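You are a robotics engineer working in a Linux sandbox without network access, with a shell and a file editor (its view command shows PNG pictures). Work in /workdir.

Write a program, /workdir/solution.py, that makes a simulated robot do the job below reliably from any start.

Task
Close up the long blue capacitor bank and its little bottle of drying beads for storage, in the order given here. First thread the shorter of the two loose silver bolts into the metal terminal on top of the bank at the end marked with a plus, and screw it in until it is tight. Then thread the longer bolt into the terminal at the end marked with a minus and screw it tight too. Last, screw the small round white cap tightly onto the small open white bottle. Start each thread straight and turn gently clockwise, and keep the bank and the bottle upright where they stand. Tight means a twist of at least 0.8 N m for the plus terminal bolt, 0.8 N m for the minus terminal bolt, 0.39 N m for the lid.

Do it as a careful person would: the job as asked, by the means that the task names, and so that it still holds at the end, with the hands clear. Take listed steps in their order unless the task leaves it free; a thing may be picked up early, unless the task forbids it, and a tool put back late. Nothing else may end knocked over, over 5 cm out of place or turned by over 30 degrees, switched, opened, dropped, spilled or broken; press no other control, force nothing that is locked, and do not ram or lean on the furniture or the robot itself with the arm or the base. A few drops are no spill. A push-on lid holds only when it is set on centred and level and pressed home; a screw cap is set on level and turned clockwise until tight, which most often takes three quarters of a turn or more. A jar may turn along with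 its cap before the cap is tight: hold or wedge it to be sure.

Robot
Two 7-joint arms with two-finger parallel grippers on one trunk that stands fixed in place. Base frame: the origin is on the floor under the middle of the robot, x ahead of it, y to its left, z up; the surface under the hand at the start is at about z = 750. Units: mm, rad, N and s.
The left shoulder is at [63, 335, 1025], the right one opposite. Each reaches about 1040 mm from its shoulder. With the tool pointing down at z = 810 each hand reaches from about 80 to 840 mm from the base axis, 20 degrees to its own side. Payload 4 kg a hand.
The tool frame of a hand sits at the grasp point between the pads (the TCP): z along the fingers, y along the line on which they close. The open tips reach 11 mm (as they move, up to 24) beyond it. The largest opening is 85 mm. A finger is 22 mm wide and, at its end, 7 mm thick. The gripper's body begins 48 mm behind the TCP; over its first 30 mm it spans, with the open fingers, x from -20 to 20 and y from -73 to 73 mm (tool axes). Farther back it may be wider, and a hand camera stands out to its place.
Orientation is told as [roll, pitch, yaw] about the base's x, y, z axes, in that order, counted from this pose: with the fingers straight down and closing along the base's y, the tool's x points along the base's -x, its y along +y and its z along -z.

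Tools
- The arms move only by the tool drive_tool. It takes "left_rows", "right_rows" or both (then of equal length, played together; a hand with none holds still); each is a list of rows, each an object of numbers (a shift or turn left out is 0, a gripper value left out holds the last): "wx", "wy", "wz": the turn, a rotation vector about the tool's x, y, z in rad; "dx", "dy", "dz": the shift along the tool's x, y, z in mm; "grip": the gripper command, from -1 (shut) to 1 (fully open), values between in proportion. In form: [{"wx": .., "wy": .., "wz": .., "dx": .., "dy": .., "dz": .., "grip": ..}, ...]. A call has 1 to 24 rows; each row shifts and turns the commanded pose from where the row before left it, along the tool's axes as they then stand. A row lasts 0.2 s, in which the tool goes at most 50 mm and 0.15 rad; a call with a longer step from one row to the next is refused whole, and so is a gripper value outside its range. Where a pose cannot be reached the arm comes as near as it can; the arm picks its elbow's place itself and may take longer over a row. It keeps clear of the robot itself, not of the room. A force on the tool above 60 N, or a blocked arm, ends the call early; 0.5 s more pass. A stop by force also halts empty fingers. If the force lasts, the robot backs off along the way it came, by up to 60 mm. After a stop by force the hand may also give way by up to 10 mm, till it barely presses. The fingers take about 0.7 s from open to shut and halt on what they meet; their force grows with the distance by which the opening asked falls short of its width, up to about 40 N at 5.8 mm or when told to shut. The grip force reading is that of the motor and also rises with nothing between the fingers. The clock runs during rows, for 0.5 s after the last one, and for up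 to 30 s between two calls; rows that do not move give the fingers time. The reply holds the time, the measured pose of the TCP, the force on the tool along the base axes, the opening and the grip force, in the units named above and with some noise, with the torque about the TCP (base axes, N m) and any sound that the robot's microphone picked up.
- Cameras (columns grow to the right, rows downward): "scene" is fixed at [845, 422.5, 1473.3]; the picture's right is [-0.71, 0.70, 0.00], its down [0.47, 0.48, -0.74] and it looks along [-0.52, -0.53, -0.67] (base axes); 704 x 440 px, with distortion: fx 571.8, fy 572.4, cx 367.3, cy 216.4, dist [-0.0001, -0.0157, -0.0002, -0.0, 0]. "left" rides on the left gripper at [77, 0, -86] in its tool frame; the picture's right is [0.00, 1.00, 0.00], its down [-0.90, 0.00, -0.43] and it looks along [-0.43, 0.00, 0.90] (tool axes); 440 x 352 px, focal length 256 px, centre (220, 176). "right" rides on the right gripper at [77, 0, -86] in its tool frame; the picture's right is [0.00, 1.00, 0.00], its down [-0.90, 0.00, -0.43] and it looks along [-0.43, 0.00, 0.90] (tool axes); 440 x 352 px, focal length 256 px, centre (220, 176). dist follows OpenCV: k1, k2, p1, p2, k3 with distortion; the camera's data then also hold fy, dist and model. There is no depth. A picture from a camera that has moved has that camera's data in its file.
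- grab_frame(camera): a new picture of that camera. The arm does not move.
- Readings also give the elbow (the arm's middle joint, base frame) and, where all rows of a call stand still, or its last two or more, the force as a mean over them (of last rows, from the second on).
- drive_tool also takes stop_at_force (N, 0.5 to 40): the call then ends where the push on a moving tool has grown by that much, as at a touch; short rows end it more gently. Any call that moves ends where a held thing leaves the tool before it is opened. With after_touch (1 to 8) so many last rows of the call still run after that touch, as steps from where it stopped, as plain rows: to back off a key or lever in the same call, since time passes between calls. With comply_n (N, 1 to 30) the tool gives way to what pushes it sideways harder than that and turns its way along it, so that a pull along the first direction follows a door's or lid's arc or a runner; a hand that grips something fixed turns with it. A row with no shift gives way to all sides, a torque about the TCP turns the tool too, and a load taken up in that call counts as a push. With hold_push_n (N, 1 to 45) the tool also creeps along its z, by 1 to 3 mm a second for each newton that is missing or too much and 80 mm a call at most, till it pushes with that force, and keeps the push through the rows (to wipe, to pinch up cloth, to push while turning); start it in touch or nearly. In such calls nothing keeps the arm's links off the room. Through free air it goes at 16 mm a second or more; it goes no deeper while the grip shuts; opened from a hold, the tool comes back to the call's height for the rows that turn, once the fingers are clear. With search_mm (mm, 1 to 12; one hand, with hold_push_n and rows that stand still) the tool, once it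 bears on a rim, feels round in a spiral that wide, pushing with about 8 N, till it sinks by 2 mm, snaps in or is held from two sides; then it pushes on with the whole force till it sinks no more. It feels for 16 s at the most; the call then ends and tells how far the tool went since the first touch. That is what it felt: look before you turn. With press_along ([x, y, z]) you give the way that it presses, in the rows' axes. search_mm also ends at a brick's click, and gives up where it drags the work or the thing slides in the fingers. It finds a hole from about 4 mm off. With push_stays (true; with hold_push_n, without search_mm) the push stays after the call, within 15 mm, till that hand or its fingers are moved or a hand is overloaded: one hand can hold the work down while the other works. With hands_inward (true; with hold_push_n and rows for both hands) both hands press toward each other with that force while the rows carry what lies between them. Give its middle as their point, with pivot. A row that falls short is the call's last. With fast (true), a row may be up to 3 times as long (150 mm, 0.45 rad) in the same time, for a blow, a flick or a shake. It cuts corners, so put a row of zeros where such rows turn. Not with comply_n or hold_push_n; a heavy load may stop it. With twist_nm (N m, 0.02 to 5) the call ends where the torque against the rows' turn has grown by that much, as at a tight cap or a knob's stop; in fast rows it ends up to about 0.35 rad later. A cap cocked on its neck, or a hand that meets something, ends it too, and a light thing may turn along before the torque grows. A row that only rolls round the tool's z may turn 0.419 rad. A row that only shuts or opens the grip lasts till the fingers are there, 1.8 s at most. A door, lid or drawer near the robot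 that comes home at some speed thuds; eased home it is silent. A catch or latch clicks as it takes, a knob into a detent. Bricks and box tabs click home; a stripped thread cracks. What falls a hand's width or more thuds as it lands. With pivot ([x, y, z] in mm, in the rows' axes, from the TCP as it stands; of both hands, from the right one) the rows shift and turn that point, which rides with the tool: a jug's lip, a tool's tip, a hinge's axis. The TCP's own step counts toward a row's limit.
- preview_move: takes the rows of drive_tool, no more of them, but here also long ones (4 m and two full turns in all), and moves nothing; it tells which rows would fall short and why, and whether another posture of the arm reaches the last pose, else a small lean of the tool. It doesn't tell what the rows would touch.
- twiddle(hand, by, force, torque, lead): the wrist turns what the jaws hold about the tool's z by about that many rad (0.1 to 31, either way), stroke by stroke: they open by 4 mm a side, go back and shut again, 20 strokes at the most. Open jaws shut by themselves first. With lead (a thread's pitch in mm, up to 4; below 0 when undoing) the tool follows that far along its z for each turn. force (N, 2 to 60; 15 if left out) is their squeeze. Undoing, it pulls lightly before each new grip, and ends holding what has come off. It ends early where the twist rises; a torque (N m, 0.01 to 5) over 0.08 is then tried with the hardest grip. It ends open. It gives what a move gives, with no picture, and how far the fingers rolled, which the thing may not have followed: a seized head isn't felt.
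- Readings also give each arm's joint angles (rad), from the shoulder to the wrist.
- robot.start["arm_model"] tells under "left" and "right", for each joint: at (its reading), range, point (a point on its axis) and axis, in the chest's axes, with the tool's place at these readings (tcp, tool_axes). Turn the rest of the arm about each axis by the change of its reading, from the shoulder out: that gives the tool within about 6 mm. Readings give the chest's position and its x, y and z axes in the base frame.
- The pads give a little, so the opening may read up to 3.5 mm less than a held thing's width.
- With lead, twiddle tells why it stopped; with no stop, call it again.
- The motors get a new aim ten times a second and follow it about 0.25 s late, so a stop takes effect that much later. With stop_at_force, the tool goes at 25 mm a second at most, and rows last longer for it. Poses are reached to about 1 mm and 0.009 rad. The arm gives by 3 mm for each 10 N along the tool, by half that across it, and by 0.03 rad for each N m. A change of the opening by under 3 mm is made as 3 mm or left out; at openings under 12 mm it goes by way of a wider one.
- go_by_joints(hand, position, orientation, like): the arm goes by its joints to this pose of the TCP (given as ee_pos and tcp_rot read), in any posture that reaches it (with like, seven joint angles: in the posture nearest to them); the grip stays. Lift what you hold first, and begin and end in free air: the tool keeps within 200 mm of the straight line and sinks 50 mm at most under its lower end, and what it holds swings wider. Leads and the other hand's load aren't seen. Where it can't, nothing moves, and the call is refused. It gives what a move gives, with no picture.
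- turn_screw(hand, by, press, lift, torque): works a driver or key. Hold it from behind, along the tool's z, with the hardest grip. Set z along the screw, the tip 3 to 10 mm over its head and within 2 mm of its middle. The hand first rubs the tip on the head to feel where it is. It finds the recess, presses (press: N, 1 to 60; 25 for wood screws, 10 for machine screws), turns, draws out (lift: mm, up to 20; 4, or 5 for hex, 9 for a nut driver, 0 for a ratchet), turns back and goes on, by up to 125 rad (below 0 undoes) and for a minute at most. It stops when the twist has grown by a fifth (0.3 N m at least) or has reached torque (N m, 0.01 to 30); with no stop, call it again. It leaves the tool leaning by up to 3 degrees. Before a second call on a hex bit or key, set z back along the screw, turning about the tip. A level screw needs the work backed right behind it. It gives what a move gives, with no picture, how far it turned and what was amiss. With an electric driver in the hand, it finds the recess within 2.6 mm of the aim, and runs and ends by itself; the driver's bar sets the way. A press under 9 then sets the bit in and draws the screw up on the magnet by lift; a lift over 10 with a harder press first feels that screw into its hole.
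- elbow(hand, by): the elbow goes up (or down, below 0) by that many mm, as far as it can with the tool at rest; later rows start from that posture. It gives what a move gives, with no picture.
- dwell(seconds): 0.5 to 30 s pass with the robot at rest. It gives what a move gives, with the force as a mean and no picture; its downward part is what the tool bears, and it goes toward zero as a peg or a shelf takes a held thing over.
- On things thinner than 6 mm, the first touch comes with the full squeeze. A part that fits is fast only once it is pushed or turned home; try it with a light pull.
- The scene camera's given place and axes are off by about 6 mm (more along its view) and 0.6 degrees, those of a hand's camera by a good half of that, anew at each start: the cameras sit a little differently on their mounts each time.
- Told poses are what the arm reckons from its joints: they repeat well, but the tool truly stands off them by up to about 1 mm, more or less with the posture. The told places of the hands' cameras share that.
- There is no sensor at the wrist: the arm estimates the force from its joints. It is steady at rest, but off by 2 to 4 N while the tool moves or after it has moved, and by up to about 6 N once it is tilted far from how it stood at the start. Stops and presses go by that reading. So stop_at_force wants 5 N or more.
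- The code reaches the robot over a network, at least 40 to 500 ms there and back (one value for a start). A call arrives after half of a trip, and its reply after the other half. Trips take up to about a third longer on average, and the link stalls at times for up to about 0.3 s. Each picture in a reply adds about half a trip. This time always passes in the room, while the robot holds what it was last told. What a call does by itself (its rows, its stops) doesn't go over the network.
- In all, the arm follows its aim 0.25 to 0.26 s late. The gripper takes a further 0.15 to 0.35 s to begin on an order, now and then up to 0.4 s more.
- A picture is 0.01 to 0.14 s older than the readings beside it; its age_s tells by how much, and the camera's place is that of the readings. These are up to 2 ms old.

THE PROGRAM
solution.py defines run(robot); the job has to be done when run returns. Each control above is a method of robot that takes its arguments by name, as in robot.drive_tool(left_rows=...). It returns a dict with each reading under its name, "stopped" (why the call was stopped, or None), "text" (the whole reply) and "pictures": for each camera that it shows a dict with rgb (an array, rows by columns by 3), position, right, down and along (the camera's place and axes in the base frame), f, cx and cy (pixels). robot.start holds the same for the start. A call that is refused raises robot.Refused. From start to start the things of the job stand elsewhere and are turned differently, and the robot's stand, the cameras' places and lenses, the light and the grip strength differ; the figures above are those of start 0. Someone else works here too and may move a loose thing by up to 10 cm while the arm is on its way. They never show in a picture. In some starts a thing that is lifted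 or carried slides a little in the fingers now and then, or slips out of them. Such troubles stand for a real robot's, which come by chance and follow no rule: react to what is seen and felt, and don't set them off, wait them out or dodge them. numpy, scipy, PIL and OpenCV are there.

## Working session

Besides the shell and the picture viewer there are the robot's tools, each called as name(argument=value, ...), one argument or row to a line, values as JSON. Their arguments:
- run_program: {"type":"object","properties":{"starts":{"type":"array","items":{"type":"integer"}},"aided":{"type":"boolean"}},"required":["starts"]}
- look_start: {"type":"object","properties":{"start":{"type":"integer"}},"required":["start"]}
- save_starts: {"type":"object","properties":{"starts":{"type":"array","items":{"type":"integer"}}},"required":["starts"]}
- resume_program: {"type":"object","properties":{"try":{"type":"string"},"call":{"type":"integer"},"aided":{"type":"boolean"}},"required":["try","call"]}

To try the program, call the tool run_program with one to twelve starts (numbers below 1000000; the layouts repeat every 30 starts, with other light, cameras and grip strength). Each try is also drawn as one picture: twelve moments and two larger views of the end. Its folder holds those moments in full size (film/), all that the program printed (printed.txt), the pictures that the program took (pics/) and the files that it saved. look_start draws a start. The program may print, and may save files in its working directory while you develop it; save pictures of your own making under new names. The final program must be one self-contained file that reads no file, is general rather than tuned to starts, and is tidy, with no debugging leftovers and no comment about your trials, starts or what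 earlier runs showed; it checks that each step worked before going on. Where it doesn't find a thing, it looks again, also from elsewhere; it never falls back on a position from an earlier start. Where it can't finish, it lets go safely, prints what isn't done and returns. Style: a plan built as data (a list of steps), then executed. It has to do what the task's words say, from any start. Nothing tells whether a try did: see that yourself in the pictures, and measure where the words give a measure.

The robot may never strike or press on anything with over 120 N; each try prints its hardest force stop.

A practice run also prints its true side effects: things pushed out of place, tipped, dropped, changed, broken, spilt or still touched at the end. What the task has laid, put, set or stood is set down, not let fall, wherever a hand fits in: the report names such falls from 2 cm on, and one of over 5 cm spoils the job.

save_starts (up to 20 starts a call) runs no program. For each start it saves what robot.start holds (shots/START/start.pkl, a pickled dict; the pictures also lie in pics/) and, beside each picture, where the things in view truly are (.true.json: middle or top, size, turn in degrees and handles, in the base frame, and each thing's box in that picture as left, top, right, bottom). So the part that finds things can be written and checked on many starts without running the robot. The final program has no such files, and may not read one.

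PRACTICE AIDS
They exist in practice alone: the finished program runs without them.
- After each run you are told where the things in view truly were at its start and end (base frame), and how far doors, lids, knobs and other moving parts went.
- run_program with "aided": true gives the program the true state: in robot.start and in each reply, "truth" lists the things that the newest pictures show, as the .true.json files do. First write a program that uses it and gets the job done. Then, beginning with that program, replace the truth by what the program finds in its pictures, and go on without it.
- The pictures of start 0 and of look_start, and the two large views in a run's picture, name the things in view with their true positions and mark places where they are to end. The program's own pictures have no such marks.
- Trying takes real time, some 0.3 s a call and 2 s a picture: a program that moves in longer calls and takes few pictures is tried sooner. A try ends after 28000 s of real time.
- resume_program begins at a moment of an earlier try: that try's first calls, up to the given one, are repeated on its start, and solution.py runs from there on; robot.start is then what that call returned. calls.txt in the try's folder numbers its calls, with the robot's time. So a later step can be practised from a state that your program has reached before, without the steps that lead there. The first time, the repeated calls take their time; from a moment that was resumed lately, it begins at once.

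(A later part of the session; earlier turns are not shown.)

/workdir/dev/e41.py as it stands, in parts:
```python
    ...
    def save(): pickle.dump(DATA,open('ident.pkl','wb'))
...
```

run_program(
  starts=[354,355,356,357,358,359,360,361,362,363,364,365],
)

```text
start 354: the program ran to its end; ended at 1589 s after 671 calls; force stops 0; side effects: none; picture: runs/088_start354/film.png
truly, at the start (base frame, mm): supercapacitor bank middle [632.0, -206.0, 821.0], turned 71.0 degrees; silica gel bottle middle [495.0, 333.0, 782.0], turned 98.0 degrees; lid middle [420.0, 70.0, 756.0], turned 90.0 degrees; minus terminal bolt middle [430.0, -70.0, 784.0], turned 90.0 degrees; minus terminal nut middle [430.0, -70.0, 765.0], turned to 90.0 degrees (shut 0.0, open 12470.0); minus terminal washer middle [430.0, -70.0, 758.0], slid to -0.2 (shut 0.0, open 43.0); insulating tape middle [670.0, 100.0, 759.0], turned 90.0 degrees
truly, at the end (base frame, mm): supercapacitor bank middle [633.0, -207.0, 821.0], turned 70.0 degrees; silica gel bottle middle [495.0, 331.0, 782.0], turned 84.0 degrees; plus terminal bolt middle [577.0, -356.0, 911.0], turned 177.0 degrees; plus terminal nut middle [577.0, -356.0, 900.0], turned to 90.0 degrees (shut 0.0, open 7862.0); plus terminal washer middle [577.0, -356.0, 894.0], slid to -0.1 (shut 0.0, open 27.0); black box lid middle [676.0, -634.0, 813.0], turned 105.0 degrees; pen pot middle [645.0, 520.0, 799.0], turned 90.0 degrees; black storage box middle [676.0, -634.0, 789.0], turned 105.0 degrees; lid middle [495.0, 331.0, 812.0], turned -156.0 degrees; disc case lid middle [678.0, -640.0, 760.0], turned to -0.0 degrees (shut 0.0, open 175.0); clear disc case middle [678.0, -640.0, 754.0], turned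 105.0 degrees
truly, parts that move: minus terminal nut turns from 0 (shut) to 12470 (open) degrees: 90 at the start, 90 to 90 on the way, 90 at the end; minus terminal washer slides from 0 (shut) to 43 (open) mm: -0.2 at the start, -0.2 to -0 on the way, -0.1 at the end; disc case lid turns from 0 (shut) to 175 (open) degrees: -0 at the start, -0 to -0 on the way, -0 at the end; plus terminal nut turns from 0 (shut) to 7862 (open) degrees: 90 at the start, 90 to 90 on the way, 90 at the end; plus terminal washer slides from 0 (shut) to 27 (open) mm: -0.2 at the start, -0.2 to 0 on the way, -0.1 at the end; black probe-end clip lever turns from 0 (shut) to 38 (open) degrees: 3.1 at the start, 3.1 to 3.1 on the way, 3.1 at the end; multimeter range dial turns from 0 (shut) to 180 (open) degrees: 54 at the start, 54 to 54 on the way, 54 at the end; minus spring washer slides from 0 (shut) to 44 (open) mm: 0.3 at the start, 0.3 to 0.3 on the way, 0.3 at the end
Both bolts and the cap are screwed on.

start 355: the program ran to its end; ended at 1785 s after 850 calls; force stops 0; side effects: none; picture: runs/088_start355/film.png
truly, at the start (base frame, mm): supercapacitor bank middle [477.0, -152.0, 821.0], turned -91.0 degrees; silica gel bottle middle [309.0, 406.0, 782.0], turned -63.0 degrees; minus terminal bolt middle [330.0, -20.0, 784.0], turned 90.0 degrees; plus terminal bolt middle [330.0, -180.0, 776.0], turned 90.0 degrees; plus terminal nut middle [330.0, -180.0, 765.0], turned to 90.0 degrees (shut 0.0, open 7862.0); plus terminal washer middle [330.0, -180.0, 758.0], slid to -0.2 (shut 0.0, open 27.0); minus terminal nut middle [330.0, -20.0, 765.0], turned to 90.0 degrees (shut 0.0, open 12470.0); minus terminal washer middle [330.0,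 -20.0, 758.0], slid to -0.2 (shut 0.0, open 43.0); lid middle [320.0, 120.0, 756.0], turned 90.0 degrees; insulating tape middle [570.0, 150.0, 759.0], turned 90.0 degrees; steel parts dish middle [600.0, 345.0, 771.0], turned 90.0 degrees
truly, at the end (base frame, mm): supercapacitor bank middle [475.0, -154.0, 821.0], turned -91.0 degrees; silica gel bottle middle [310.0, 406.0, 782.0], turned -76.0 degrees; black box lid middle [576.0, -584.0, 813.0], turned 105.0 degrees; pen pot middle [545.0, 570.0, 799.0], turned 90.0 degrees; minus terminal bolt middle [473.0, -321.0, 919.0], turned 141.0 degrees; minus terminal nut middle [473.0, -321.0, 900.0], turned to 90.0 degrees (shut 0.0, open 12470.0); minus terminal washer middle [473.0, -321.0, 894.0], slid to -0.1 (shut 0.0, open 43.0); disc case lid middle [578.0, -590.0, 760.0], turned to -0.0 degrees (shut 0.0, open 175.0); clear disc case middle [578.0, -590.0, 754.0], turned 105.0 degrees; lid middle [310.0, 406.0, 812.0], turned -125.0 degrees; yellow duster middle [702.0, 537.0, 751.0], its own corners [[805.0, 437.0, 751.0], [804.0, 634.0, 751.0], [605.0, 634.0, 751.0], [607.0, 437.0, 752.0]], 100% lying open; steel parts dish middle [600.0, 345.0, 771.0], turned 90.0 degrees; red test probe middle [723.0, -452.0, 758.0], turned 89.0 degrees; black test probe middle [678.0, -393.0, 756.0], turned 57.0 degrees; black probe lead middle [722.0, -443.0, 754.0]
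truly, parts that move: plus terminal nut turns from 0 (shut) to 7862 (open) degrees: 90 at the start, 72.8 to 90 on the way, 72.8 at the end; plus terminal washer slides from 0 (shut) to 27 (open) mm: -0.2 at the start, -0.2 to -0 on the way, -0.1 at the end; minus terminal nut turns from 0 (shut) to 12470 (open) degrees: 90 at the start, 90 to 90 on the way, 90 at the end; minus terminal washer slides from 0 (shut) to 43 (open) mm: -0.2 at the start, -0.2 to 0 on the way, -0.1 at the end; multimeter range dial turns from 0 (shut) to 180 (open) degrees: 54 at the start, 54 to 54 on the way, 54 at the end; disc case lid turns from 0 (shut) to 175 (open) degrees: -0 at the start, -0 to -0 on the way, -0 at the end; multimeter hold button slides from 0 (shut) to 2 (open) mm: -0 at the start, -0 to -0 on the way, -0 at the end; black probe-end clip lever turns from 0 (shut) to 38 (open) degrees: 3.1 at the start, 3.1 to 3.1 on the way, 3.1 at the end
Could not tighten the short bolt: the right hand missed the washer.
Both bolts and the cap are screwed on.

start 356: the program ran to its end; ended at 1705 s after 749 calls; force stops 0; side effects: none; picture: runs/088_start356/film.png
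truly, at the start (base frame, mm): supercapacitor bank middle [512.0, -103.0, 821.0], turned 101.0 degrees; silica gel bottle middle [348.0, 341.0, 782.0], turned 140.0 degrees; plus terminal bolt middle [330.0, -130.0, 776.0], turned 90.0 degrees; minus terminal bolt middle [330.0, 30.0, 784.0], turned 90.0 degrees; plus terminal nut middle [330.0, -130.0, 765.0], turned to 90.0 degrees (shut 0.0, open 7862.0); plus terminal washer middle [330.0, -130.0, 758.0], slid to -0.2 (shut 0.0, open 27.0); steel parts dish middle [600.0, 395.0, 771.0], turned 90.0 degrees; minus terminal nut middle [330.0, 30.0, 765.0], turned to 90.0 degrees (shut 0.0, open 12470.0); insulating tape middle [570.0, 200.0, 759.0], turned 90.0 degrees; lid middle [320.0, 170.0, 756.0], turned 90.0 degrees; minus terminal washer middle [330.0, 30.0, 758.0], slid to -0.2 (shut 0.0, open 43.0); round battery middle [665.0, 291.0, 757.0], turned 78.0 degrees; nine-volt battery middle [668.0, 215.0, 774.0], turned 75.0 degrees; pen pot middle [545.0, 620.0, 799.0], turned 90.0 degrees; round battery middle [700.0, 291.0, 757.0], turned 98.0 degrees
truly, at the end (base frame, mm): supercapacitor bank middle [511.0, -103.0, 821.0], turned 101.0 degrees; silica gel bottle middle [350.0, 340.0, 782.0], turned 150.0 degrees; black box lid middle [576.0, -534.0, 813.0], turned 105.0 degrees; pen pot middle [545.0, 620.0, 799.0], turned 90.0 degrees; black storage box middle [576.0, -534.0, 789.0], turned 105.0 degrees; disc case lid middle [578.0, -540.0, 760.0], turned to -0.0 degrees (shut 0.0, open 175.0); clear disc case middle [578.0, -540.0, 754.0], turned 105.0 degrees; offcut of white wire middle [644.0, -718.0, 778.0]; plus terminal bolt middle [540.0, -259.0, 911.0], turned 164.0 degrees; disc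 spindle middle [664.0, -670.0, 804.0], turned 90.0 degrees; plus terminal nut middle [540.0, -259.0, 900.0], turned to 90.0 degrees (shut 0.0, open 7862.0); lid middle [350.0, 340.0, 812.0], turned -124.0 degrees; plus terminal washer middle [540.0, -259.0, 894.0], slid to -0.1 (shut 0.0, open 27.0); steel parts dish middle [600.0, 395.0, 771.0], turned 90.0 degrees; yellow duster middle [702.0, 587.0, 751.0], its own corners [[805.0, 487.0, 751.0], [804.0, 684.0, 751.0], [605.0, 684.0, 751.0], [607.0, 487.0, 752.0]], 100% lying open; red test probe middle [723.0, -402.0, 758.0], turned 89.0 degrees
truly, parts that move: plus terminal nut turns from 0 (shut) to 7862 (open) degrees: 90 at the start, 90 to 90 on the way, 90 at the end; plus terminal washer slides from 0 (shut) to 27 (open) mm: -0.2 at the start, -0.2 to -0 on the way, -0.1 at the end; minus terminal nut turns from 0 (shut) to 12470 (open) degrees: 90 at the start, 90 to 90 on the way, 90 at the end; minus terminal washer slides from 0 (shut) to 43 (open) mm: -0.2 at the start, -0.2 to -0 on the way, -0.1 at the end; disc case lid turns from 0 (shut) to 175 (open) degrees: -0 at the start, -0 to -0 on the way, -0 at the end; power strip switch turns from -11 (shut) to 11 (open) degrees: -11 at the start, -11 to -11 on the way, -11 at the end; black probe-end clip lever turns from 0 (shut) to 38 (open) degrees: 3.1 at the start, 3.1 to 3.1 on the way, 3.1 at the end; multimeter range dial turns from 0 (shut) to 180 (open) degrees: 54 at the start, 54 to 54 on the way, 54 at the end
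Could not thread the long bolt into the minus terminal: the left hand was stopped in row 7 (left hand): the held thing left the tool; the commanded pose is now the measured one.
Both bolts and the cap are screwed on.

start 357: the program ran to its end; ended at 405 s after 214 calls; force stops 0; side effects: none; picture: runs/088_start357/film.png
truly, at the start (base frame, mm): supercapacitor bank middle [840.0, 129.0, 821.0], turned -142.0 degrees; silica gel bottle middle [660.0, 375.0, 782.0], turned -59.0 degrees; steel parts dish middle [640.0, 562.0, 771.0], turned 135.0 degrees; pen pot middle [442.0, 682.0, 799.0], turned 135.0 degrees; lid middle [601.0, 205.0, 756.0], turned 135.0 degrees; insulating tape middle [757.0, 403.0, 759.0], turned 135.0 degrees
truly, at the end (base frame, mm): supercapacitor bank middle [840.0, 129.0, 821.0], turned -142.0 degrees; silica gel bottle middle [660.0, 375.0, 782.0], turned -59.0 degrees; pen pot middle [442.0, 682.0, 799.0], turned 135.0 degrees; steel parts dish middle [640.0, 562.0, 771.0], turned 135.0 degrees; yellow duster middle [577.0, 770.0, 751.0], its own corners [[720.0, 772.0, 751.0], [580.0, 911.0, 751.0], [440.0, 770.0, 751.0], [580.0, 632.0, 752.0]], 100% lying open; round battery middle [760.0, 534.0, 757.0], turned 123.0 degrees; round battery middle [785.0, 559.0, 757.0], turned 143.0 degrees; insulating tape middle [757.0, 403.0, 759.0], turned 135.0 degrees
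truly, parts that move: minus terminal nut turns from 0 (shut) to 12470 (open) degrees: 90 at the start, 90 to 90 on the way, 90 at the end; minus terminal washer slides from 0 (shut) to 43 (open) mm: -0.2 at the start, -0.2 to -0.2 on the way, -0.2 at the end; plus terminal nut turns from 0 (shut) to 7862 (open) degrees: 90 at the start, 90 to 90 on the way, 90 at the end; plus terminal washer slides from 0 (shut) to 27 (open) mm: -0.2 at the start, -0.2 to -0.2 on the way, -0.2 at the end; minus spring washer slides from 0 (shut) to 44 (open) mm: 0.3 at the start, 0.3 to 0.3 on the way, 0.3 at the end
Could not calibrate the right camera: the right hand cannot reach [ 642.  163. 1048.].
Could not calibrate the right camera: the right hand cannot reach [ 642.  163. 1048.].
Could not calibrate the right camera: the right hand cannot reach [ 642.  163. 1048.].
Could not calibrate the right camera: the right hand cannot reach [ 641.  163. 1048.].
Could not calibrate the right camera: the right hand cannot reach [ 643.  162. 1048.].
Could not calibrate the right camera: the right hand cannot reach [ 641.  163. 1048.].
Could not calibrate the right camera: the right hand cannot reach [ 642.  162. 1048.].
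Not done: calibrate the right camera; find the bank; read the signs on the bank; find the bottle; find the long bolt; find the short bolt; note what else is on the table; stand the short bolt up if it lies; stand the long bolt up if it lies; pick up the short bolt; thread the short bolt into the plus terminal; screw the short bolt in; tighten the short bolt; pick up the long bolt; thread the long bolt into the minus terminal; screw the long bolt in; tighten the long bolt; pick up the cap; set the cap on the bottle; take hold of the bottle; screw the cap tight.

start 358: the program ran to its end; ended at 1637 s after 777 calls; force stops 0; side effects: none; picture: runs/088_start358/film.png
truly, at the start (base frame, mm): supercapacitor bank middle [581.0, -121.0, 821.0], turned 106.0 degrees; silica gel bottle middle [348.0, 330.0, 782.0], turned 153.0 degrees; plus terminal bolt middle [380.0, -180.0, 776.0], turned 90.0 degrees; minus terminal bolt middle [380.0, -20.0, 784.0], turned 90.0 degrees; plus terminal nut middle [380.0, -180.0, 765.0], turned to 90.0 degrees (shut 0.0, open 7862.0); plus terminal washer middle [380.0, -180.0, 758.0], slid to -0.2 (shut 0.0, open 27.0); steel parts dish middle [650.0, 345.0, 771.0], turned 90.0 degrees; lid middle [370.0, 120.0, 756.0], turned 90.0 degrees; minus terminal nut middle [380.0, -20.0, 765.0], turned to 90.0 degrees (shut 0.0, open 12470.0); minus terminal washer middle [380.0, -20.0, 758.0], slid to -0.2 (shut 0.0, open 43.0); insulating tape middle [620.0, 150.0, 759.0], turned 90.0 degrees; pen pot middle [595.0, 570.0, 799.0], turned 90.0 degrees; round battery middle [715.0, 240.0, 757.0], turned 78.0 degrees; nine-volt battery middle [718.0, 165.0, 774.0], turned 75.0 degrees; round battery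 middle [750.0, 240.0, 757.0], turned 98.0 degrees
truly, at the end (base frame, mm): supercapacitor bank middle [581.0, -121.0, 821.0], turned 105.0 degrees; silica gel bottle middle [356.0, 328.0, 782.0], turned 138.0 degrees; black box lid middle [626.0, -584.0, 813.0], turned 105.0 degrees; black storage box middle [626.0, -584.0, 789.0], turned 105.0 degrees; disc case lid middle [628.0, -590.0, 760.0], turned to -0.0 degrees (shut 0.0, open 175.0); clear disc case middle [628.0, -590.0, 754.0], turned 105.0 degrees; plus terminal bolt middle [621.0, -274.0, 911.0], turned 172.0 degrees; plus terminal nut middle [621.0, -274.0, 900.0], turned to 90.0 degrees (shut 0.0, open 7862.0); lid middle [356.0, 328.0, 812.0], turned -154.0 degrees; plus terminal washer middle [621.0, -274.0, 894.0], slid to -0.1 (shut 0.0, open 27.0); steel parts dish middle [650.0, 345.0, 771.0], turned 90.0 degrees; black test probe middle [728.0, -393.0, 756.0], turned 57.0 degrees; red test probe middle [772.0, -453.0, 758.0], turned 89.0 degrees; black probe lead middle [772.0, -443.0, 754.0]
truly, parts that move: plus terminal nut turns from 0 (shut) to 7862 (open) degrees: 90 at the start, 90 to 90 on the way, 90 at the end; plus terminal washer slides from 0 (shut) to 27 (open) mm: -0.2 at the start, -0.2 to -0 on the way, -0.1 at the end; minus terminal nut turns from 0 (shut) to 12470 (open) degrees: 90 at the start, 90 to 90 on the way, 90 at the end; minus terminal washer slides from 0 (shut) to 43 (open) mm: -0.2 at the start, -0.2 to -0 on the way, -0.1 at the end; disc case lid turns from 0 (shut) to 175 (open) degrees: -0 at the start, -0 to -0 on the way, -0 at the end; multimeter range dial turns from 0 (shut) to 180 (open) degrees: 54 at the start, 54 to 54 on the way, 54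 at the end; minus spring washer slides from 0 (shut) to 44 (open) mm: 0.3 at the start, 0.3 to 0.3 on the way, 0.3 at the end; multimeter hold button slides from 0 (shut) to 2 (open) mm: -0 at the start, -0 to -0 on the way, -0 at the end
Both bolts and the cap are screwed on.

start 359: the program ran to its end; ended at 1391 s after 524 calls; force stops 0; side effects: none; picture: runs/088_start359/film.png
truly, at the start (base frame, mm): supercapacitor bank middle [503.0, -189.0, 821.0], turned -77.0 degrees; silica gel bottle middle [306.0, 142.0, 782.0], turned 15.0 degrees; lid middle [370.0, 70.0, 756.0], turned 90.0 degrees; minus terminal bolt middle [380.0, -70.0, 784.0], turned 90.0 degrees; plus terminal bolt middle [380.0, -230.0, 776.0], turned 90.0 degrees; minus terminal nut middle [380.0, -70.0, 765.0], turned to 90.0 degrees (shut 0.0, open 12470.0); insulating tape middle [620.0, 100.0, 759.0], turned 90.0 degrees; minus terminal washer middle [380.0, -70.0, 758.0], slid to -0.2 (shut 0.0, open 43.0); plus terminal nut middle [380.0, -230.0, 765.0], turned to 90.0 degrees (shut 0.0, open 7862.0); plus terminal washer middle [380.0, -230.0, 758.0], slid to -0.2 (shut 0.0, open 27.0); nine-volt battery middle [718.0, 115.0, 774.0], turned 75.0 degrees; nine-volt battery middle [730.0, 65.0, 774.0], turned 100.0 degrees
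truly, at the end (base frame, mm): supercapacitor bank middle [503.0, -189.0, 821.0], turned -79.0 degrees; silica gel bottle middle [306.0, 142.0, 782.0], turned 13.0 degrees; minus terminal bolt middle [536.0, -353.0, 919.0], turned 98.0 degrees; black box lid middle [626.0, -634.0, 813.0], turned 105.0 degrees; minus terminal nut middle [536.0, -353.0, 900.0], turned to 90.0 degrees (shut 0.0, open 12470.0); minus spring washer middle [536.0, -353.0, 896.0], slid to 0.3 (shut 0.0, open 44.0); minus terminal washer middle [536.0, -353.0, 894.0], slid to -0.0 (shut 0.0, open 43.0); pen pot middle [595.0, 520.0, 799.0], turned 90.0 degrees; black storage box middle [626.0, -634.0, 789.0], turned 105.0 degrees; disc case lid middle [628.0, -640.0, 760.0], turned to -0.0 degrees (shut 0.0, open 175.0); clear disc case middle [628.0, -640.0, 754.0], turned 105.0 degrees; black test probe middle [728.0, -443.0, 756.0], turned 57.0 degrees; yellow duster middle [752.0, 487.0, 751.0], its own corners [[855.0, 387.0, 751.0], [854.0, 584.0, 751.0], [656.0, 584.0, 751.0], [657.0, 387.0, 752.0]], 100% lying open; black probe lead middle [772.0, -493.0, 754.0]
truly, parts that move: minus terminal nut turns from 0 (shut) to 12470 (open) degrees: 90 at the start, 90 to 90 on the way, 90 at the end; minus terminal washer slides from 0 (shut) to 43 (open) mm: -0.2 at the start, -0.2 to -0 on the way, -0 at the end; plus terminal nut turns from 0 (shut) to 7862 (open) degrees: 90 at the start, 90 to 90 on the way, 90 at the end; plus terminal washer slides from 0 (shut) to 27 (open) mm: -0.2 at the start, -0.2 to -0 on the way, -0.1 at the end; disc case lid turns from 0 (shut) to 175 (open) degrees: -0 at the start, -0 to -0 on the way, -0 at the end; red probe-end clip lever turns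 from 0 (shut) to 38 (open) degrees: 3.4 at the start, 3.4 to 3.4 on the way, 3.4 at the end; black probe-end clip lever turns from 0 (shut) to 38 (open) degrees: 3.1 at the start, 3.1 to 3.1 on the way, 3.1 at the end; multimeter range dial turns from 0 (shut) to 180 (open) degrees: 54 at the start, 54 to 54 on the way, 54 at the end
Both bolts and the cap are screwed on.

start 360: the program ran to its end; ended at 1534 s after 636 calls; force stops 0; side effects: none; picture: runs/088_start360/film.png
truly, at the start (base frame, mm): supercapacitor bank middle [569.0, -50.0, 821.0], turned 104.0 degrees; silica gel bottle middle [533.0, 185.0, 782.0], turned 148.0 degrees; plus terminal bolt middle [380.0, -130.0, 776.0], turned 90.0 degrees; lid middle [370.0, 170.0, 756.0], turned 90.0 degrees; plus terminal nut middle [380.0, -130.0, 765.0], turned to 90.0 degrees (shut 0.0, open 7862.0); minus terminal bolt middle [380.0, 30.0, 784.0], turned 90.0 degrees; plus terminal washer middle [380.0, -130.0, 758.0], slid to -0.2 (shut 0.0, open 27.0); minus terminal nut middle [380.0, 30.0, 765.0], turned to 90.0 degrees (shut 0.0, open 12470.0); minus terminal washer middle [380.0, 30.0, 758.0], slid to -0.2 (shut 0.0, open 43.0); insulating tape middle [620.0, 200.0, 759.0], turned 90.0 degrees; nine-volt battery middle [718.0, 215.0, 774.0], turned 75.0 degrees
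truly, at the end (base frame, mm): supercapacitor bank middle [569.0, -50.0, 821.0], turned 104.0 degrees; silica gel bottle middle [533.0, 185.0, 782.0], turned 131.0 degrees; black box lid middle [626.0, -534.0, 813.0], turned 105.0 degrees; black storage box middle [626.0, -534.0, 789.0], turned 105.0 degrees; disc case lid middle [628.0, -540.0, 760.0], turned to -0.0 degrees (shut 0.0, open 175.0); clear disc case middle [628.0, -540.0, 754.0], turned 105.0 degrees; blank disc middle [713.0, -671.0, 811.0], turned -150.0 degrees; blank disc middle [713.0, -670.0, 809.0], turned 170.0 degrees; blank disc middle [713.0, -670.0, 807.0], turned 90.0 degrees; shrink-wrapped pack of blank discs middle [714.0, -671.0, 782.0], turned 90.0 degrees; offcut of white wire middle [694.0, -719.0, 778.0]; disc spindle middle [714.0, -671.0, 804.0], turned 90.0 degrees; steel parts dish middle [650.0, 395.0, 771.0], turned 90.0 degrees; plus terminal bolt middle [607.0, -205.0, 911.0], turned 170.0 degrees; plus terminal nut middle [607.0, -205.0, 900.0], turned to 90.0 degrees (shut 0.0, open 7862.0); plus terminal washer middle [607.0, -205.0, 894.0], slid to -0.1 (shut 0.0, open 27.0)
truly, parts that move: plus terminal nut turns from 0 (shut) to 7862 (open) degrees: 90 at the start, 90 to 90 on the way, 90 at the end; plus terminal washer slides from 0 (shut) to 27 (open) mm: -0.2 at the start, -0.2 to -0 on the way, -0.1 at the end; minus terminal nut turns from 0 (shut) to 12470 (open) degrees: 90 at the start, 90 to 90 on the way, 90 at the end; minus terminal washer slides from 0 (shut) to 43 (open) mm: -0.2 at the start, -0.2 to 0 on the way, -0.1 at the end; disc case lid turns from 0 (shut) to 175 (open) degrees: -0 at the start, -0 to -0 on the way, -0 at the end; black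 probe-end clip lever turns from 0 (shut) to 38 (open) degrees: 3.1 at the start, 3.1 to 3.1 on the way, 3.1 at the end; multimeter range dial turns from 0 (shut) to 180 (open) degrees: 54 at the start, 54 to 54 on the way, 54 at the end; minus spring washer slides from 0 (shut) to 44 (open) mm: 0.3 at the start, 0.3 to 0.3 on the way, 0.3 at the end
Both bolts and the cap are screwed on.

start 361: the program ran to its end; ended at 1470 s after 646 calls; force stops 0; side effects: none; picture: runs/088_start361/film.png
truly, at the start (base frame, mm): supercapacitor bank middle [457.0, -52.0, 821.0], turned 93.0 degrees; silica gel bottle middle [455.0, 327.0, 782.0], turned 66.0 degrees; minus terminal bolt middle [380.0, 30.0, 784.0], turned 90.0 degrees; plus terminal bolt middle [380.0, -130.0, 776.0], turned 90.0 degrees; plus terminal nut middle [380.0, -130.0, 765.0], turned to 90.0 degrees (shut 0.0, open 7862.0); minus terminal washer middle [380.0, 30.0, 758.0], slid to -0.2 (shut 0.0, open 43.0); plus terminal washer middle [380.0, -130.0, 758.0], slid to -0.2 (shut 0.0, open 27.0); lid middle [370.0, 170.0, 756.0], turned 90.0 degrees
truly, at the end (base frame, mm): supercapacitor bank middle [458.0, -52.0, 821.0], turned 92.0 degrees; silica gel bottle middle [455.0, 326.0, 782.0], turned 68.0 degrees; black box lid middle [626.0, -534.0, 813.0], turned 105.0 degrees; black storage box middle [626.0, -534.0, 789.0], turned 105.0 degrees; disc case lid middle [628.0, -540.0, 760.0], turned to -0.0 degrees (shut 0.0, open 175.0); clear disc case middle [628.0, -540.0, 754.0], turned 105.0 degrees; blank disc middle [713.0, -671.0, 811.0], turned -150.0 degrees; blank disc middle [713.0, -670.0, 809.0], turned 170.0 degrees; blank disc middle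 [713.0, -670.0, 807.0], turned 90.0 degrees; lid middle [455.0, 326.0, 812.0], turned 179.0 degrees; shrink-wrapped pack of blank discs middle [714.0, -671.0, 782.0], turned 90.0 degrees; offcut of white wire middle [694.0, -719.0, 778.0]; disc spindle middle [714.0, -671.0, 804.0], turned 90.0 degrees; steel parts dish middle [650.0, 395.0, 771.0], turned 90.0 degrees; plus terminal bolt middle [463.0, -211.0, 911.0], turned -143.0 degrees; plus terminal nut middle [463.0, -211.0, 900.0], turned to 91.0 degrees (shut 0.0, open 7862.0)
truly, parts that move: plus terminal nut turns from 0 (shut) to 7862 (open) degrees: 90 at the start, 90 to 91 on the way, 91 at the end; minus terminal washer slides from 0 (shut) to 43 (open) mm: -0.2 at the start, -0.2 to -0 on the way, -0.1 at the end; plus terminal washer slides from 0 (shut) to 27 (open) mm: -0.2 at the start, -0.2 to 0 on the way, -0.1 at the end; disc case lid turns from 0 (shut) to 175 (open) degrees: -0 at the start, -0 to -0 on the way, -0 at the end; minus terminal nut turns from 0 (shut) to 12470 (open) degrees: 90 at the start, 90 to 90 on the way, 90 at the end; black probe-end clip lever turns from 0 (shut) to 38 (open) degrees: 3.1 at the start, 3.1 to 3.1 on the way, 3.1 at the end; red probe-end clip lever turns from 0 (shut) to 38 (open) degrees: 3.4 at the start, 3.4 to 3.4 on the way, 3.4 at the end; multimeter range dial turns from 0 (shut) to 180 (open) degrees: 54 at the start, 54 to 54 on the way, 54 at the end
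Both bolts and the cap are screwed on.

start 362: the program ran to its end; ended at 1711 s after 769 calls; force stops 0; side effects: none; picture: runs/088_start362/film.png
truly, at the start (base frame, mm): supercapacitor bank middle [536.0, -39.0, 821.0], turned -104.0 degrees; silica gel bottle middle [547.0, 227.0, 782.0], turned -113.0 degrees; lid middle [420.0, 170.0, 756.0], turned 90.0 degrees; plus terminal bolt middle [430.0, -130.0, 776.0], turned 90.0 degrees; minus terminal bolt middle [430.0, 30.0, 784.0], turned 90.0 degrees; plus terminal nut middle [430.0, -130.0, 765.0], turned to 90.0 degrees (shut 0.0, open 7862.0); plus terminal washer middle [430.0, -130.0, 758.0], slid to -0.2 (shut 0.0, open 27.0); minus terminal nut middle [430.0, 30.0, 765.0], turned to 90.0 degrees (shut 0.0, open 12470.0); minus terminal washer middle [430.0, 30.0, 758.0], slid to -0.2 (shut 0.0, open 43.0); insulating tape middle [670.0, 200.0, 759.0], turned 90.0 degrees
truly, at the end (base frame, mm): supercapacitor bank middle [536.0, -39.0, 821.0], turned -105.0 degrees; silica gel bottle middle [547.0, 227.0, 782.0], turned -130.0 degrees; black box lid middle [676.0, -534.0, 813.0], turned 105.0 degrees; black storage box middle [676.0, -534.0, 789.0], turned 105.0 degrees; disc case lid middle [678.0, -540.0, 760.0], turned to -0.0 degrees (shut 0.0, open 175.0); clear disc case middle [678.0, -540.0, 754.0], turned 105.0 degrees; minus terminal bolt middle [494.0, -201.0, 919.0], turned 166.0 degrees; steel parts dish middle [700.0, 395.0, 771.0], turned 90.0 degrees; minus terminal nut middle [494.0, -201.0, 900.0], turned to 90.0 degrees (shut 0.0, open 12470.0); minus terminal washer middle [494.0, -201.0, 894.0], slid to -0.1 (shut 0.0, open 43.0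); lid middle [547.0, 227.0, 812.0], turned -175.0 degrees; yellow duster middle [802.0, 587.0, 751.0], its own corners [[905.0, 487.0, 751.0], [904.0, 684.0, 751.0], [705.0, 684.0, 751.0], [707.0, 487.0, 752.0]], 100% lying open
truly, parts that move: plus terminal nut turns from 0 (shut) to 7862 (open) degrees: 90 at the start, 90 to 90 on the way, 90 at the end; plus terminal washer slides from 0 (shut) to 27 (open) mm: -0.2 at the start, -0.2 to -0 on the way, -0.1 at the end; minus terminal nut turns from 0 (shut) to 12470 (open) degrees: 90 at the start, 90 to 90 on the way, 90 at the end; minus terminal washer slides from 0 (shut) to 43 (open) mm: -0.2 at the start, -0.2 to 0 on the way, -0.1 at the end; disc case lid turns from 0 (shut) to 175 (open) degrees: -0 at the start, -0 to -0 on the way, -0 at the end; black probe-end clip lever turns from 0 (shut) to 38 (open) degrees: 3.1 at the start, 3.1 to 3.1 on the way, 3.1 at the end; minus spring washer slides from 0 (shut) to 44 (open) mm: 0.3 at the start, 0.3 to 0.3 on the way, 0.3 at the end; red probe-end clip lever turns from 0 (shut) to 38 (open) degrees: 3.4 at the start, 3.4 to 3.4 on the way, 3.4 at the end
Both bolts and the cap are screwed on.

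start 363: the program ran to its end; ended at 1763 s after 684 calls; force stops 0; side effects: none; picture: runs/088_start363/film.png
truly, at the start (base frame, mm): supercapacitor bank middle [652.0, -119.0, 821.0], turned 76.0 degrees; silica gel bottle middle [504.0, 385.0, 782.0], turned 168.0 degrees; black box lid middle [676.0, -584.0, 813.0], turned 105.0 degrees; black storage box middle [676.0, -584.0, 789.0], turned 105.0 degrees; disc case lid middle [678.0, -590.0, 760.0], turned to -0.0 degrees (shut 0.0, open 175.0); clear disc case middle [678.0, -590.0, 754.0], turned 105.0 degrees; lid middle [420.0, 120.0, 756.0], turned 90.0 degrees; blank disc middle [763.0, -721.0, 811.0], turned -150.0 degrees; blank disc middle [763.0, -720.0, 809.0], turned 170.0 degrees; blank disc middle [763.0, -721.0, 808.0], turned 130.0 degrees; blank disc middle [763.0, -720.0, 807.0], turned 90.0 degrees; minus terminal bolt middle [430.0, -20.0, 784.0], turned 90.0 degrees; shrink-wrapped pack of blank discs middle [764.0, -721.0, 782.0], turned 90.0 degrees; offcut of white wire middle [744.0, -769.0, 778.0]; minus terminal nut middle [430.0, -20.0, 765.0], turned to 90.0 degrees (shut 0.0, open 12470.0); disc spindle middle [764.0, -721.0, 804.0], turned 90.0 degrees
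truly, at the end (base frame, mm): supercapacitor bank middle [652.0, -118.0, 821.0], turned 76.0 degrees; silica gel bottle middle [504.0, 385.0, 782.0], turned 165.0 degrees; lid middle [504.0, 385.0, 812.0], turned -138.0 degrees; black box lid middle [676.0, -584.0, 813.0], turned 105.0 degrees; pen pot middle [645.0, 570.0, 799.0], turned 90.0 degrees; black storage box middle [676.0, -584.0, 789.0], turned 105.0 degrees; disc case lid middle [678.0, -590.0, 760.0], turned to -0.0 degrees (shut 0.0, open 175.0); clear disc case middle [678.0, -590.0, 754.0], turned 105.0 degrees; plus terminal bolt middle [611.0, -271.0, 911.0], turned 177.0 degrees; plus terminal nut middle [611.0, -271.0, 900.0], turned to 90.0 degrees (shut 0.0, open 7862.0); plus terminal washer middle [611.0, -271.0, 894.0], slid to -0.1 (shut 0.0, open 27.0); steel parts dish middle [700.0, 345.0, 771.0], turned 90.0 degrees; yellow duster middle [802.0, 537.0, 751.0], its own corners [[905.0, 437.0, 751.0], [904.0, 634.0, 751.0], [706.0, 634.0, 751.0], [707.0, 437.0, 752.0]], 100% lying open
truly, parts that move: disc case lid turns from 0 (shut) to 175 (open) degrees: -0 at the start, -0 to -0 on the way, -0 at the end; minus terminal nut turns from 0 (shut) to 12470 (open) degrees: 90 at the start, 90 to 90 on the way, 90 at the end; minus terminal washer slides from 0 (shut) to 43 (open) mm: -0.2 at the start, -0.2 to 0 on the way, -0.1 at the end; plus terminal nut turns from 0 (shut) to 7862 (open) degrees: 90 at the start, 90 to 90 on the way, 90 at the end; plus terminal washer slides from 0 (shut) to 27 (open) mm: -0.2 at the start, -0.2 to -0 on the way, -0.1 at the end; multimeter range dial turns from 0 (shut) to 180 (open) degrees: 54 at the start, 54 to 54 on the way, 54 at the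 end; minus spring washer slides from 0 (shut) to 44 (open) mm: 0.3 at the start, 0.3 to 0.3 on the way, 0.3 at the end; multimeter hold button slides from 0 (shut) to 2 (open) mm: -0 at the start, -0 to -0 on the way, -0 at the end
Both bolts and the cap are screwed on.

start 364: the program ran to its end; ended at 1611 s after 623 calls; force stops 0; side effects: none; picture: runs/088_start364/film.png
truly, at the start (base frame, mm): supercapacitor bank middle [546.0, -119.0, 821.0], turned -111.0 degrees; silica gel bottle middle [299.0, 257.0, 782.0], turned -110.0 degrees; plus terminal bolt middle [380.0, -180.0, 776.0], turned 90.0 degrees; plus terminal nut middle [380.0, -180.0, 765.0], turned to 90.0 degrees (shut 0.0, open 7862.0); minus terminal bolt middle [380.0, -20.0, 784.0], turned 90.0 degrees; plus terminal washer middle [380.0, -180.0, 758.0], slid to -0.2 (shut 0.0, open 27.0); minus terminal nut middle [380.0, -20.0, 765.0], turned to 90.0 degrees (shut 0.0, open 12470.0); minus terminal washer middle [380.0, -20.0, 758.0], slid to -0.2 (shut 0.0, open 43.0); steel parts dish middle [650.0, 345.0, 771.0], turned 90.0 degrees; lid middle [370.0, 120.0, 756.0], turned 90.0 degrees; insulating tape middle [620.0, 150.0, 759.0], turned 90.0 degrees; round battery middle [715.0, 241.0, 757.0], turned 78.0 degrees; nine-volt battery middle [718.0, 165.0, 774.0], turned 75.0 degrees; pen pot middle [595.0, 570.0, 799.0], turned 90.0 degrees; round battery middle [750.0, 241.0, 757.0], turned 98.0 degrees
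truly, at the end (base frame, mm): supercapacitor bank middle [545.0, -117.0, 821.0], turned -112.0 degrees; silica gel bottle middle [299.0, 256.0, 782.0], turned -109.0 degrees; black box lid middle [626.0, -584.0, 813.0], turned 105.0 degrees; pen pot middle [595.0, 570.0, 799.0], turned 90.0 degrees; black storage box middle [626.0, -584.0, 789.0], turned 105.0 degrees; disc case lid middle [628.0, -590.0, 760.0], turned to -0.0 degrees (shut 0.0, open 175.0); clear disc case middle [628.0, -590.0, 754.0], turned 105.0 degrees; minus terminal bolt middle [484.0, -273.0, 919.0], turned 152.0 degrees; minus terminal nut middle [484.0, -273.0, 900.0], turned to 90.0 degrees (shut 0.0, open 12470.0); minus terminal washer middle [484.0, -273.0, 894.0], slid to -0.1 (shut 0.0, open 43.0); yellow duster middle [752.0, 537.0, 751.0], its own corners [[855.0, 437.0, 751.0], [854.0, 634.0, 751.0], [655.0, 634.0, 751.0], [657.0, 437.0, 752.0]], 100% lying open; steel parts dish middle [650.0, 345.0, 771.0], turned 90.0 degrees; black test probe middle [728.0, -393.0, 756.0], turned 57.0 degrees; black probe lead middle [772.0, -443.0, 754.0]; lid middle [299.0, 256.0, 812.0], turned -167.0 degrees
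truly, parts that move: plus terminal nut turns from 0 (shut) to 7862 (open) degrees: 90 at the start, 90 to 90 on the way, 90 at the end; plus terminal washer slides from 0 (shut) to 27 (open) mm: -0.2 at the start, -0.2 to 0 on the way, -0.1 at the end; minus terminal nut turns from 0 (shut) to 12470 (open) degrees: 90 at the start, 90 to 90 on the way, 90 at the end; minus terminal washer slides from 0 (shut) to 43 (open) mm: -0.2 at the start, -0.2 to -0 on the way, -0.1 at the end; disc case lid turns from 0 (shut) to 175 (open) degrees: -0 at the start, -0 to -0 on the way, -0 at the end; black probe-end clip lever turns from 0 (shut) to 38 (open) degrees: 3.1 at the start, 3.1 to 3.1 on the way, 3.1 at the end; multimeter range dial turns from 0 (shut) to 180 (open) degrees: 54 at the start, 54 to 54 on the way, 54 at the end; minus spring washer slides from 0 (shut) to 44 (open) mm: 0.3 at the start, 0.3 to 0.3 on the way, 0.3 at the end
Both bolts and the cap are screwed on.

start 365: the program ran to its end; ended at 1492 s after 692 calls; force stops 0; side effects: none; picture: runs/088_start365/film.png
truly, at the start (base frame, mm): supercapacitor bank middle [453.0, -117.0, 821.0], turned -112.0 degrees; silica gel bottle middle [259.0, 183.0, 782.0], turned -91.0 degrees; plus terminal bolt middle [330.0, -180.0, 776.0], turned 90.0 degrees; plus terminal washer middle [330.0, -180.0, 758.0], slid to -0.2 (shut 0.0, open 27.0); lid middle [320.0, 120.0, 756.0], turned 90.0 degrees; insulating tape middle [570.0, 150.0, 759.0], turned 90.0 degrees; minus terminal bolt middle [330.0, -20.0, 784.0], turned 90.0 degrees; minus terminal nut middle [330.0, -20.0, 765.0], turned to 90.0 degrees (shut 0.0, open 12470.0); minus terminal washer middle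 [330.0, -20.0, 758.0], slid to -0.2 (shut 0.0, open 43.0); nine-volt battery middle [668.0, 165.0, 774.0], turned 75.0 degrees; steel parts dish middle [600.0, 345.0, 771.0], turned 90.0 degrees; nine-volt battery middle [680.0, 115.0, 774.0], turned 100.0 degrees; round battery middle [665.0, 241.0, 757.0], turned 78.0 degrees; round battery middle [700.0, 241.0, 757.0], turned 98.0 degrees
truly, at the end (base frame, mm): supercapacitor bank middle [453.0, -117.0, 821.0], turned -112.0 degrees; silica gel bottle middle [260.0, 183.0, 782.0], turned -109.0 degrees; black box lid middle [576.0, -584.0, 813.0], turned 105.0 degrees; pen pot middle [545.0, 570.0, 799.0], turned 90.0 degrees; disc case lid middle [578.0, -590.0, 760.0], turned to -0.0 degrees (shut 0.0, open 175.0); clear disc case middle [578.0, -590.0, 754.0], turned 105.0 degrees; minus terminal bolt middle [391.0, -273.0, 919.0], turned 153.0 degrees; minus terminal nut middle [391.0, -273.0, 900.0], turned to 90.0 degrees (shut 0.0, open 12470.0); minus terminal washer middle [391.0, -273.0, 894.0], slid to -0.1 (shut 0.0, open 43.0); yellow duster middle [702.0, 537.0, 751.0], its own corners [[805.0, 437.0, 751.0], [804.0, 634.0, 751.0], [605.0, 634.0, 751.0], [607.0, 437.0, 752.0]], 100% lying open; steel parts dish middle [600.0, 345.0, 771.0], turned 90.0 degrees; black test probe middle [678.0, -393.0, 756.0], turned 57.0 degrees; red test probe middle [723.0, -452.0, 758.0], turned 89.0 degrees; black probe lead middle [722.0, -443.0, 754.0]
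truly, parts that move: plus terminal washer slides from 0 (shut) to 27 (open) mm: -0.2 at the start, -0.2 to 0 on the way, -0.1 at the end; minus terminal nut turns from 0 (shut) to 12470 (open) degrees: 90 at the start, 90 to 90 on the way, 90 at the end; minus terminal washer slides from 0 (shut) to 43 (open) mm: -0.2 at the start, -0.2 to 0 on the way, -0.1 at the end; disc case lid turns from 0 (shut) to 175 (open) degrees: -0 at the start, -0 to -0 on the way, -0 at the end; power strip switch turns from -11 (shut) to 11 (open) degrees: -11 at the start, -11 to -11 on the way, -11 at the end; red probe-end clip lever turns from 0 (shut) to 38 (open) degrees: 3.4 at the start, 3.4 to 3.4 on the way, 3.4 at the end; black probe-end clip lever turns from 0 (shut) to 38 (open) degrees: 3.1 at the start, 3.1 to 3.1 on the way, 3.1 at the end; multimeter range dial turns from 0 (shut) to 180 (open) degrees: 54 at the start, 54 to 54 on the way, 54 at the end
Both bolts and the cap are screwed on.
```

```bash
cd /workdir && cmp solution.py dev/bak10/solution_088.py && ls runs/088_start360/film | tail -4 && python - <<'E'
from PIL import Image, ImageDraw
S=[354,355,356,358,359,360,361,362,363,364,365,357]
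W=Image.new('RGB',(4*480,3*400))
for k,s in enumerate(S):
    im=Image.open(f'runs/088_start{s}/film.png').convert('RGB').crop((60,600,540,1000)); ImageDraw.Draw(im).text((5,5),str(s),fill=(255,255,255))
    W.paste(im,(k%4*480,k//4*400))
W.save('/tmp/ends.png')
E
```

```text
08_920s.png
09_1135s.png
10_1327s.png
11_1534s.png
```

View /tmp/ends.png

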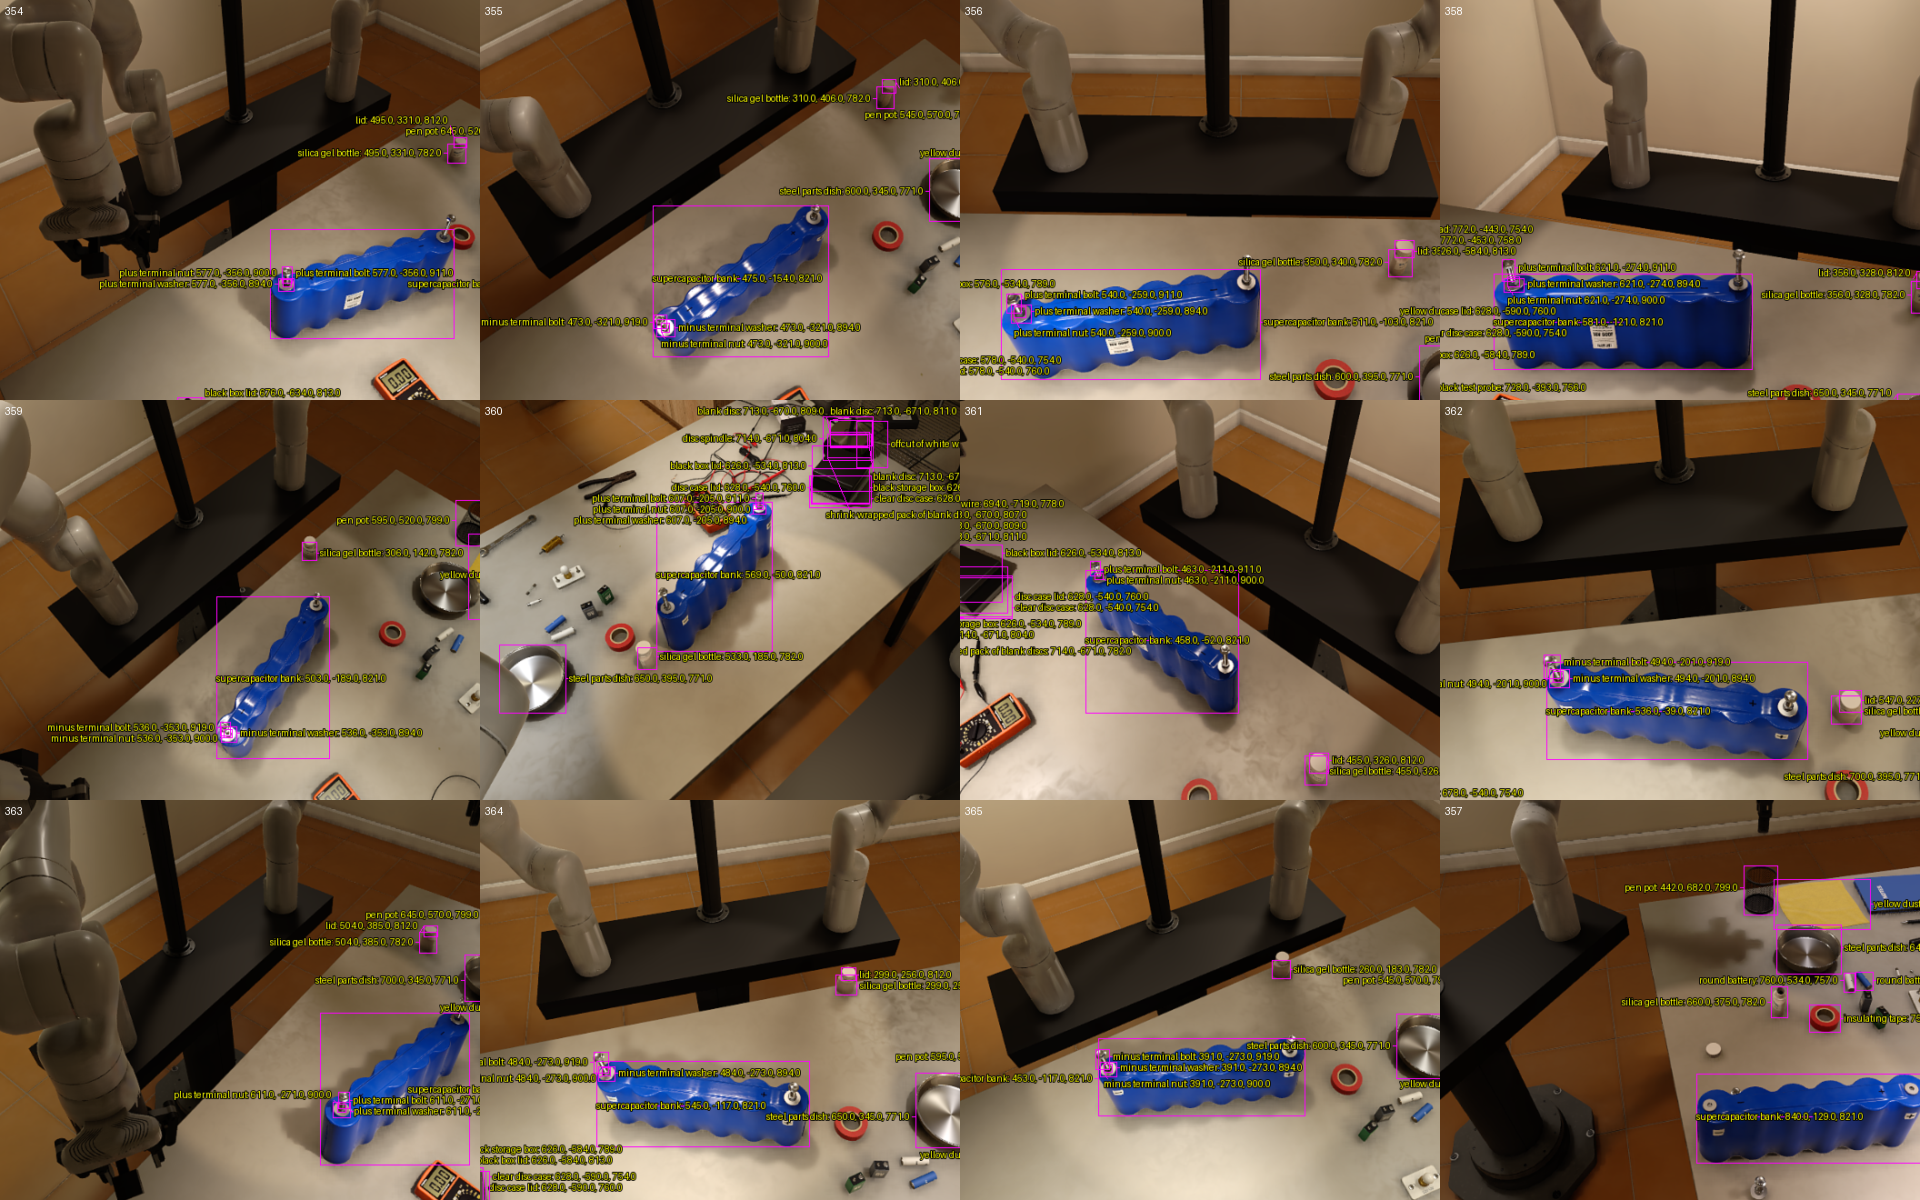

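```bash
cd /workdir && ls runs/088_start355/pics | grep png | tr '\n' ' ' | cut -c1-1500; echo; sed -n '/def take_stance/,/raise Setback("the arms find/p' dev/p_job.py
```

```text
000_left.png 000_right.png 000_scene.png 006_left.png 009_left.png 011_left.png 014_left.png 016_left.png 021_right.png 024_right.png 026_right.png 029_right.png 031_right.png 036_left.png 039_left.png 041_left.png 044_left.png 046_left.png 048_left.png 054_right.png 056_right.png 058_right.png 061_right.png 063_right.png 065_right.png 068_right.png 070_right.png 075_left.png 078_left.png 082_left.png 084_left.png 090_right.png 093_right.png 096_right.png 098_right.png 101_right.png 103_right.png 106_right.png 111_right.png 120_right.png 124_right.png 201_left.png 210_left.png 334_left.png 336_left.png 338_left.png 340_left.png 342_left.png 347_right.png 350_right.png 352_right.png 354_right.png 356_right.png 361_left.png 364_left.png 370_right.png 372_right.png 382_left.png 390_left.png 568_right.png 570_right.png 573_right.png 575_right.png 584_right.png 587_right.png 658_right.png 668_left.png 814_left.png 816_left.png 820_left.png 822_left.png 828_left.png 845_right.png 853_left.png 

    def take_stance(self, point, without, ways, liking=np.ones_like):
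        """Choose how both hands work at point, and swing the holding one in, a little short of it."""
        for ignored in (without, without + ["clutter"]):
            posts = self.posts(ignored) + TRUNK
            found = [stance for hold, turnings in ways for stance in stances(self.arms, posts, point, hold, turnings, liking)]
            while found:
                stance = max(found, key=by_score)
                holder, hold = stance.holder, stance.hold
                self.park(stance.turner)
                self.park(holder)
                holder.grip(hold.opening)
                say("  stance", stance.merit, holder.name, np.degrees(stance.angle), np.degrees(np.array(stance.turning[:3])), stance.joints, stance.gateway)  #D
                if holder.swing_to(*side_pose(point, stance.angle, hold, BACK_OFF, SWING_HEIGHT - hold.low), stance.joints):
                    self.stance = stance, point
                    holder.move(*side_pose(point, stance.angle, hold, BACK_OFF, 70))
                    holder.move(*side_pose(point, stance.angle, hold, BACK_OFF, 12), stop_at_force=15)
                    return stance
                found = [other for other in found if abs(other.joints - stance.joints).max() > 0.3]
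        raise Setback("the arms find no way to work there together")
```

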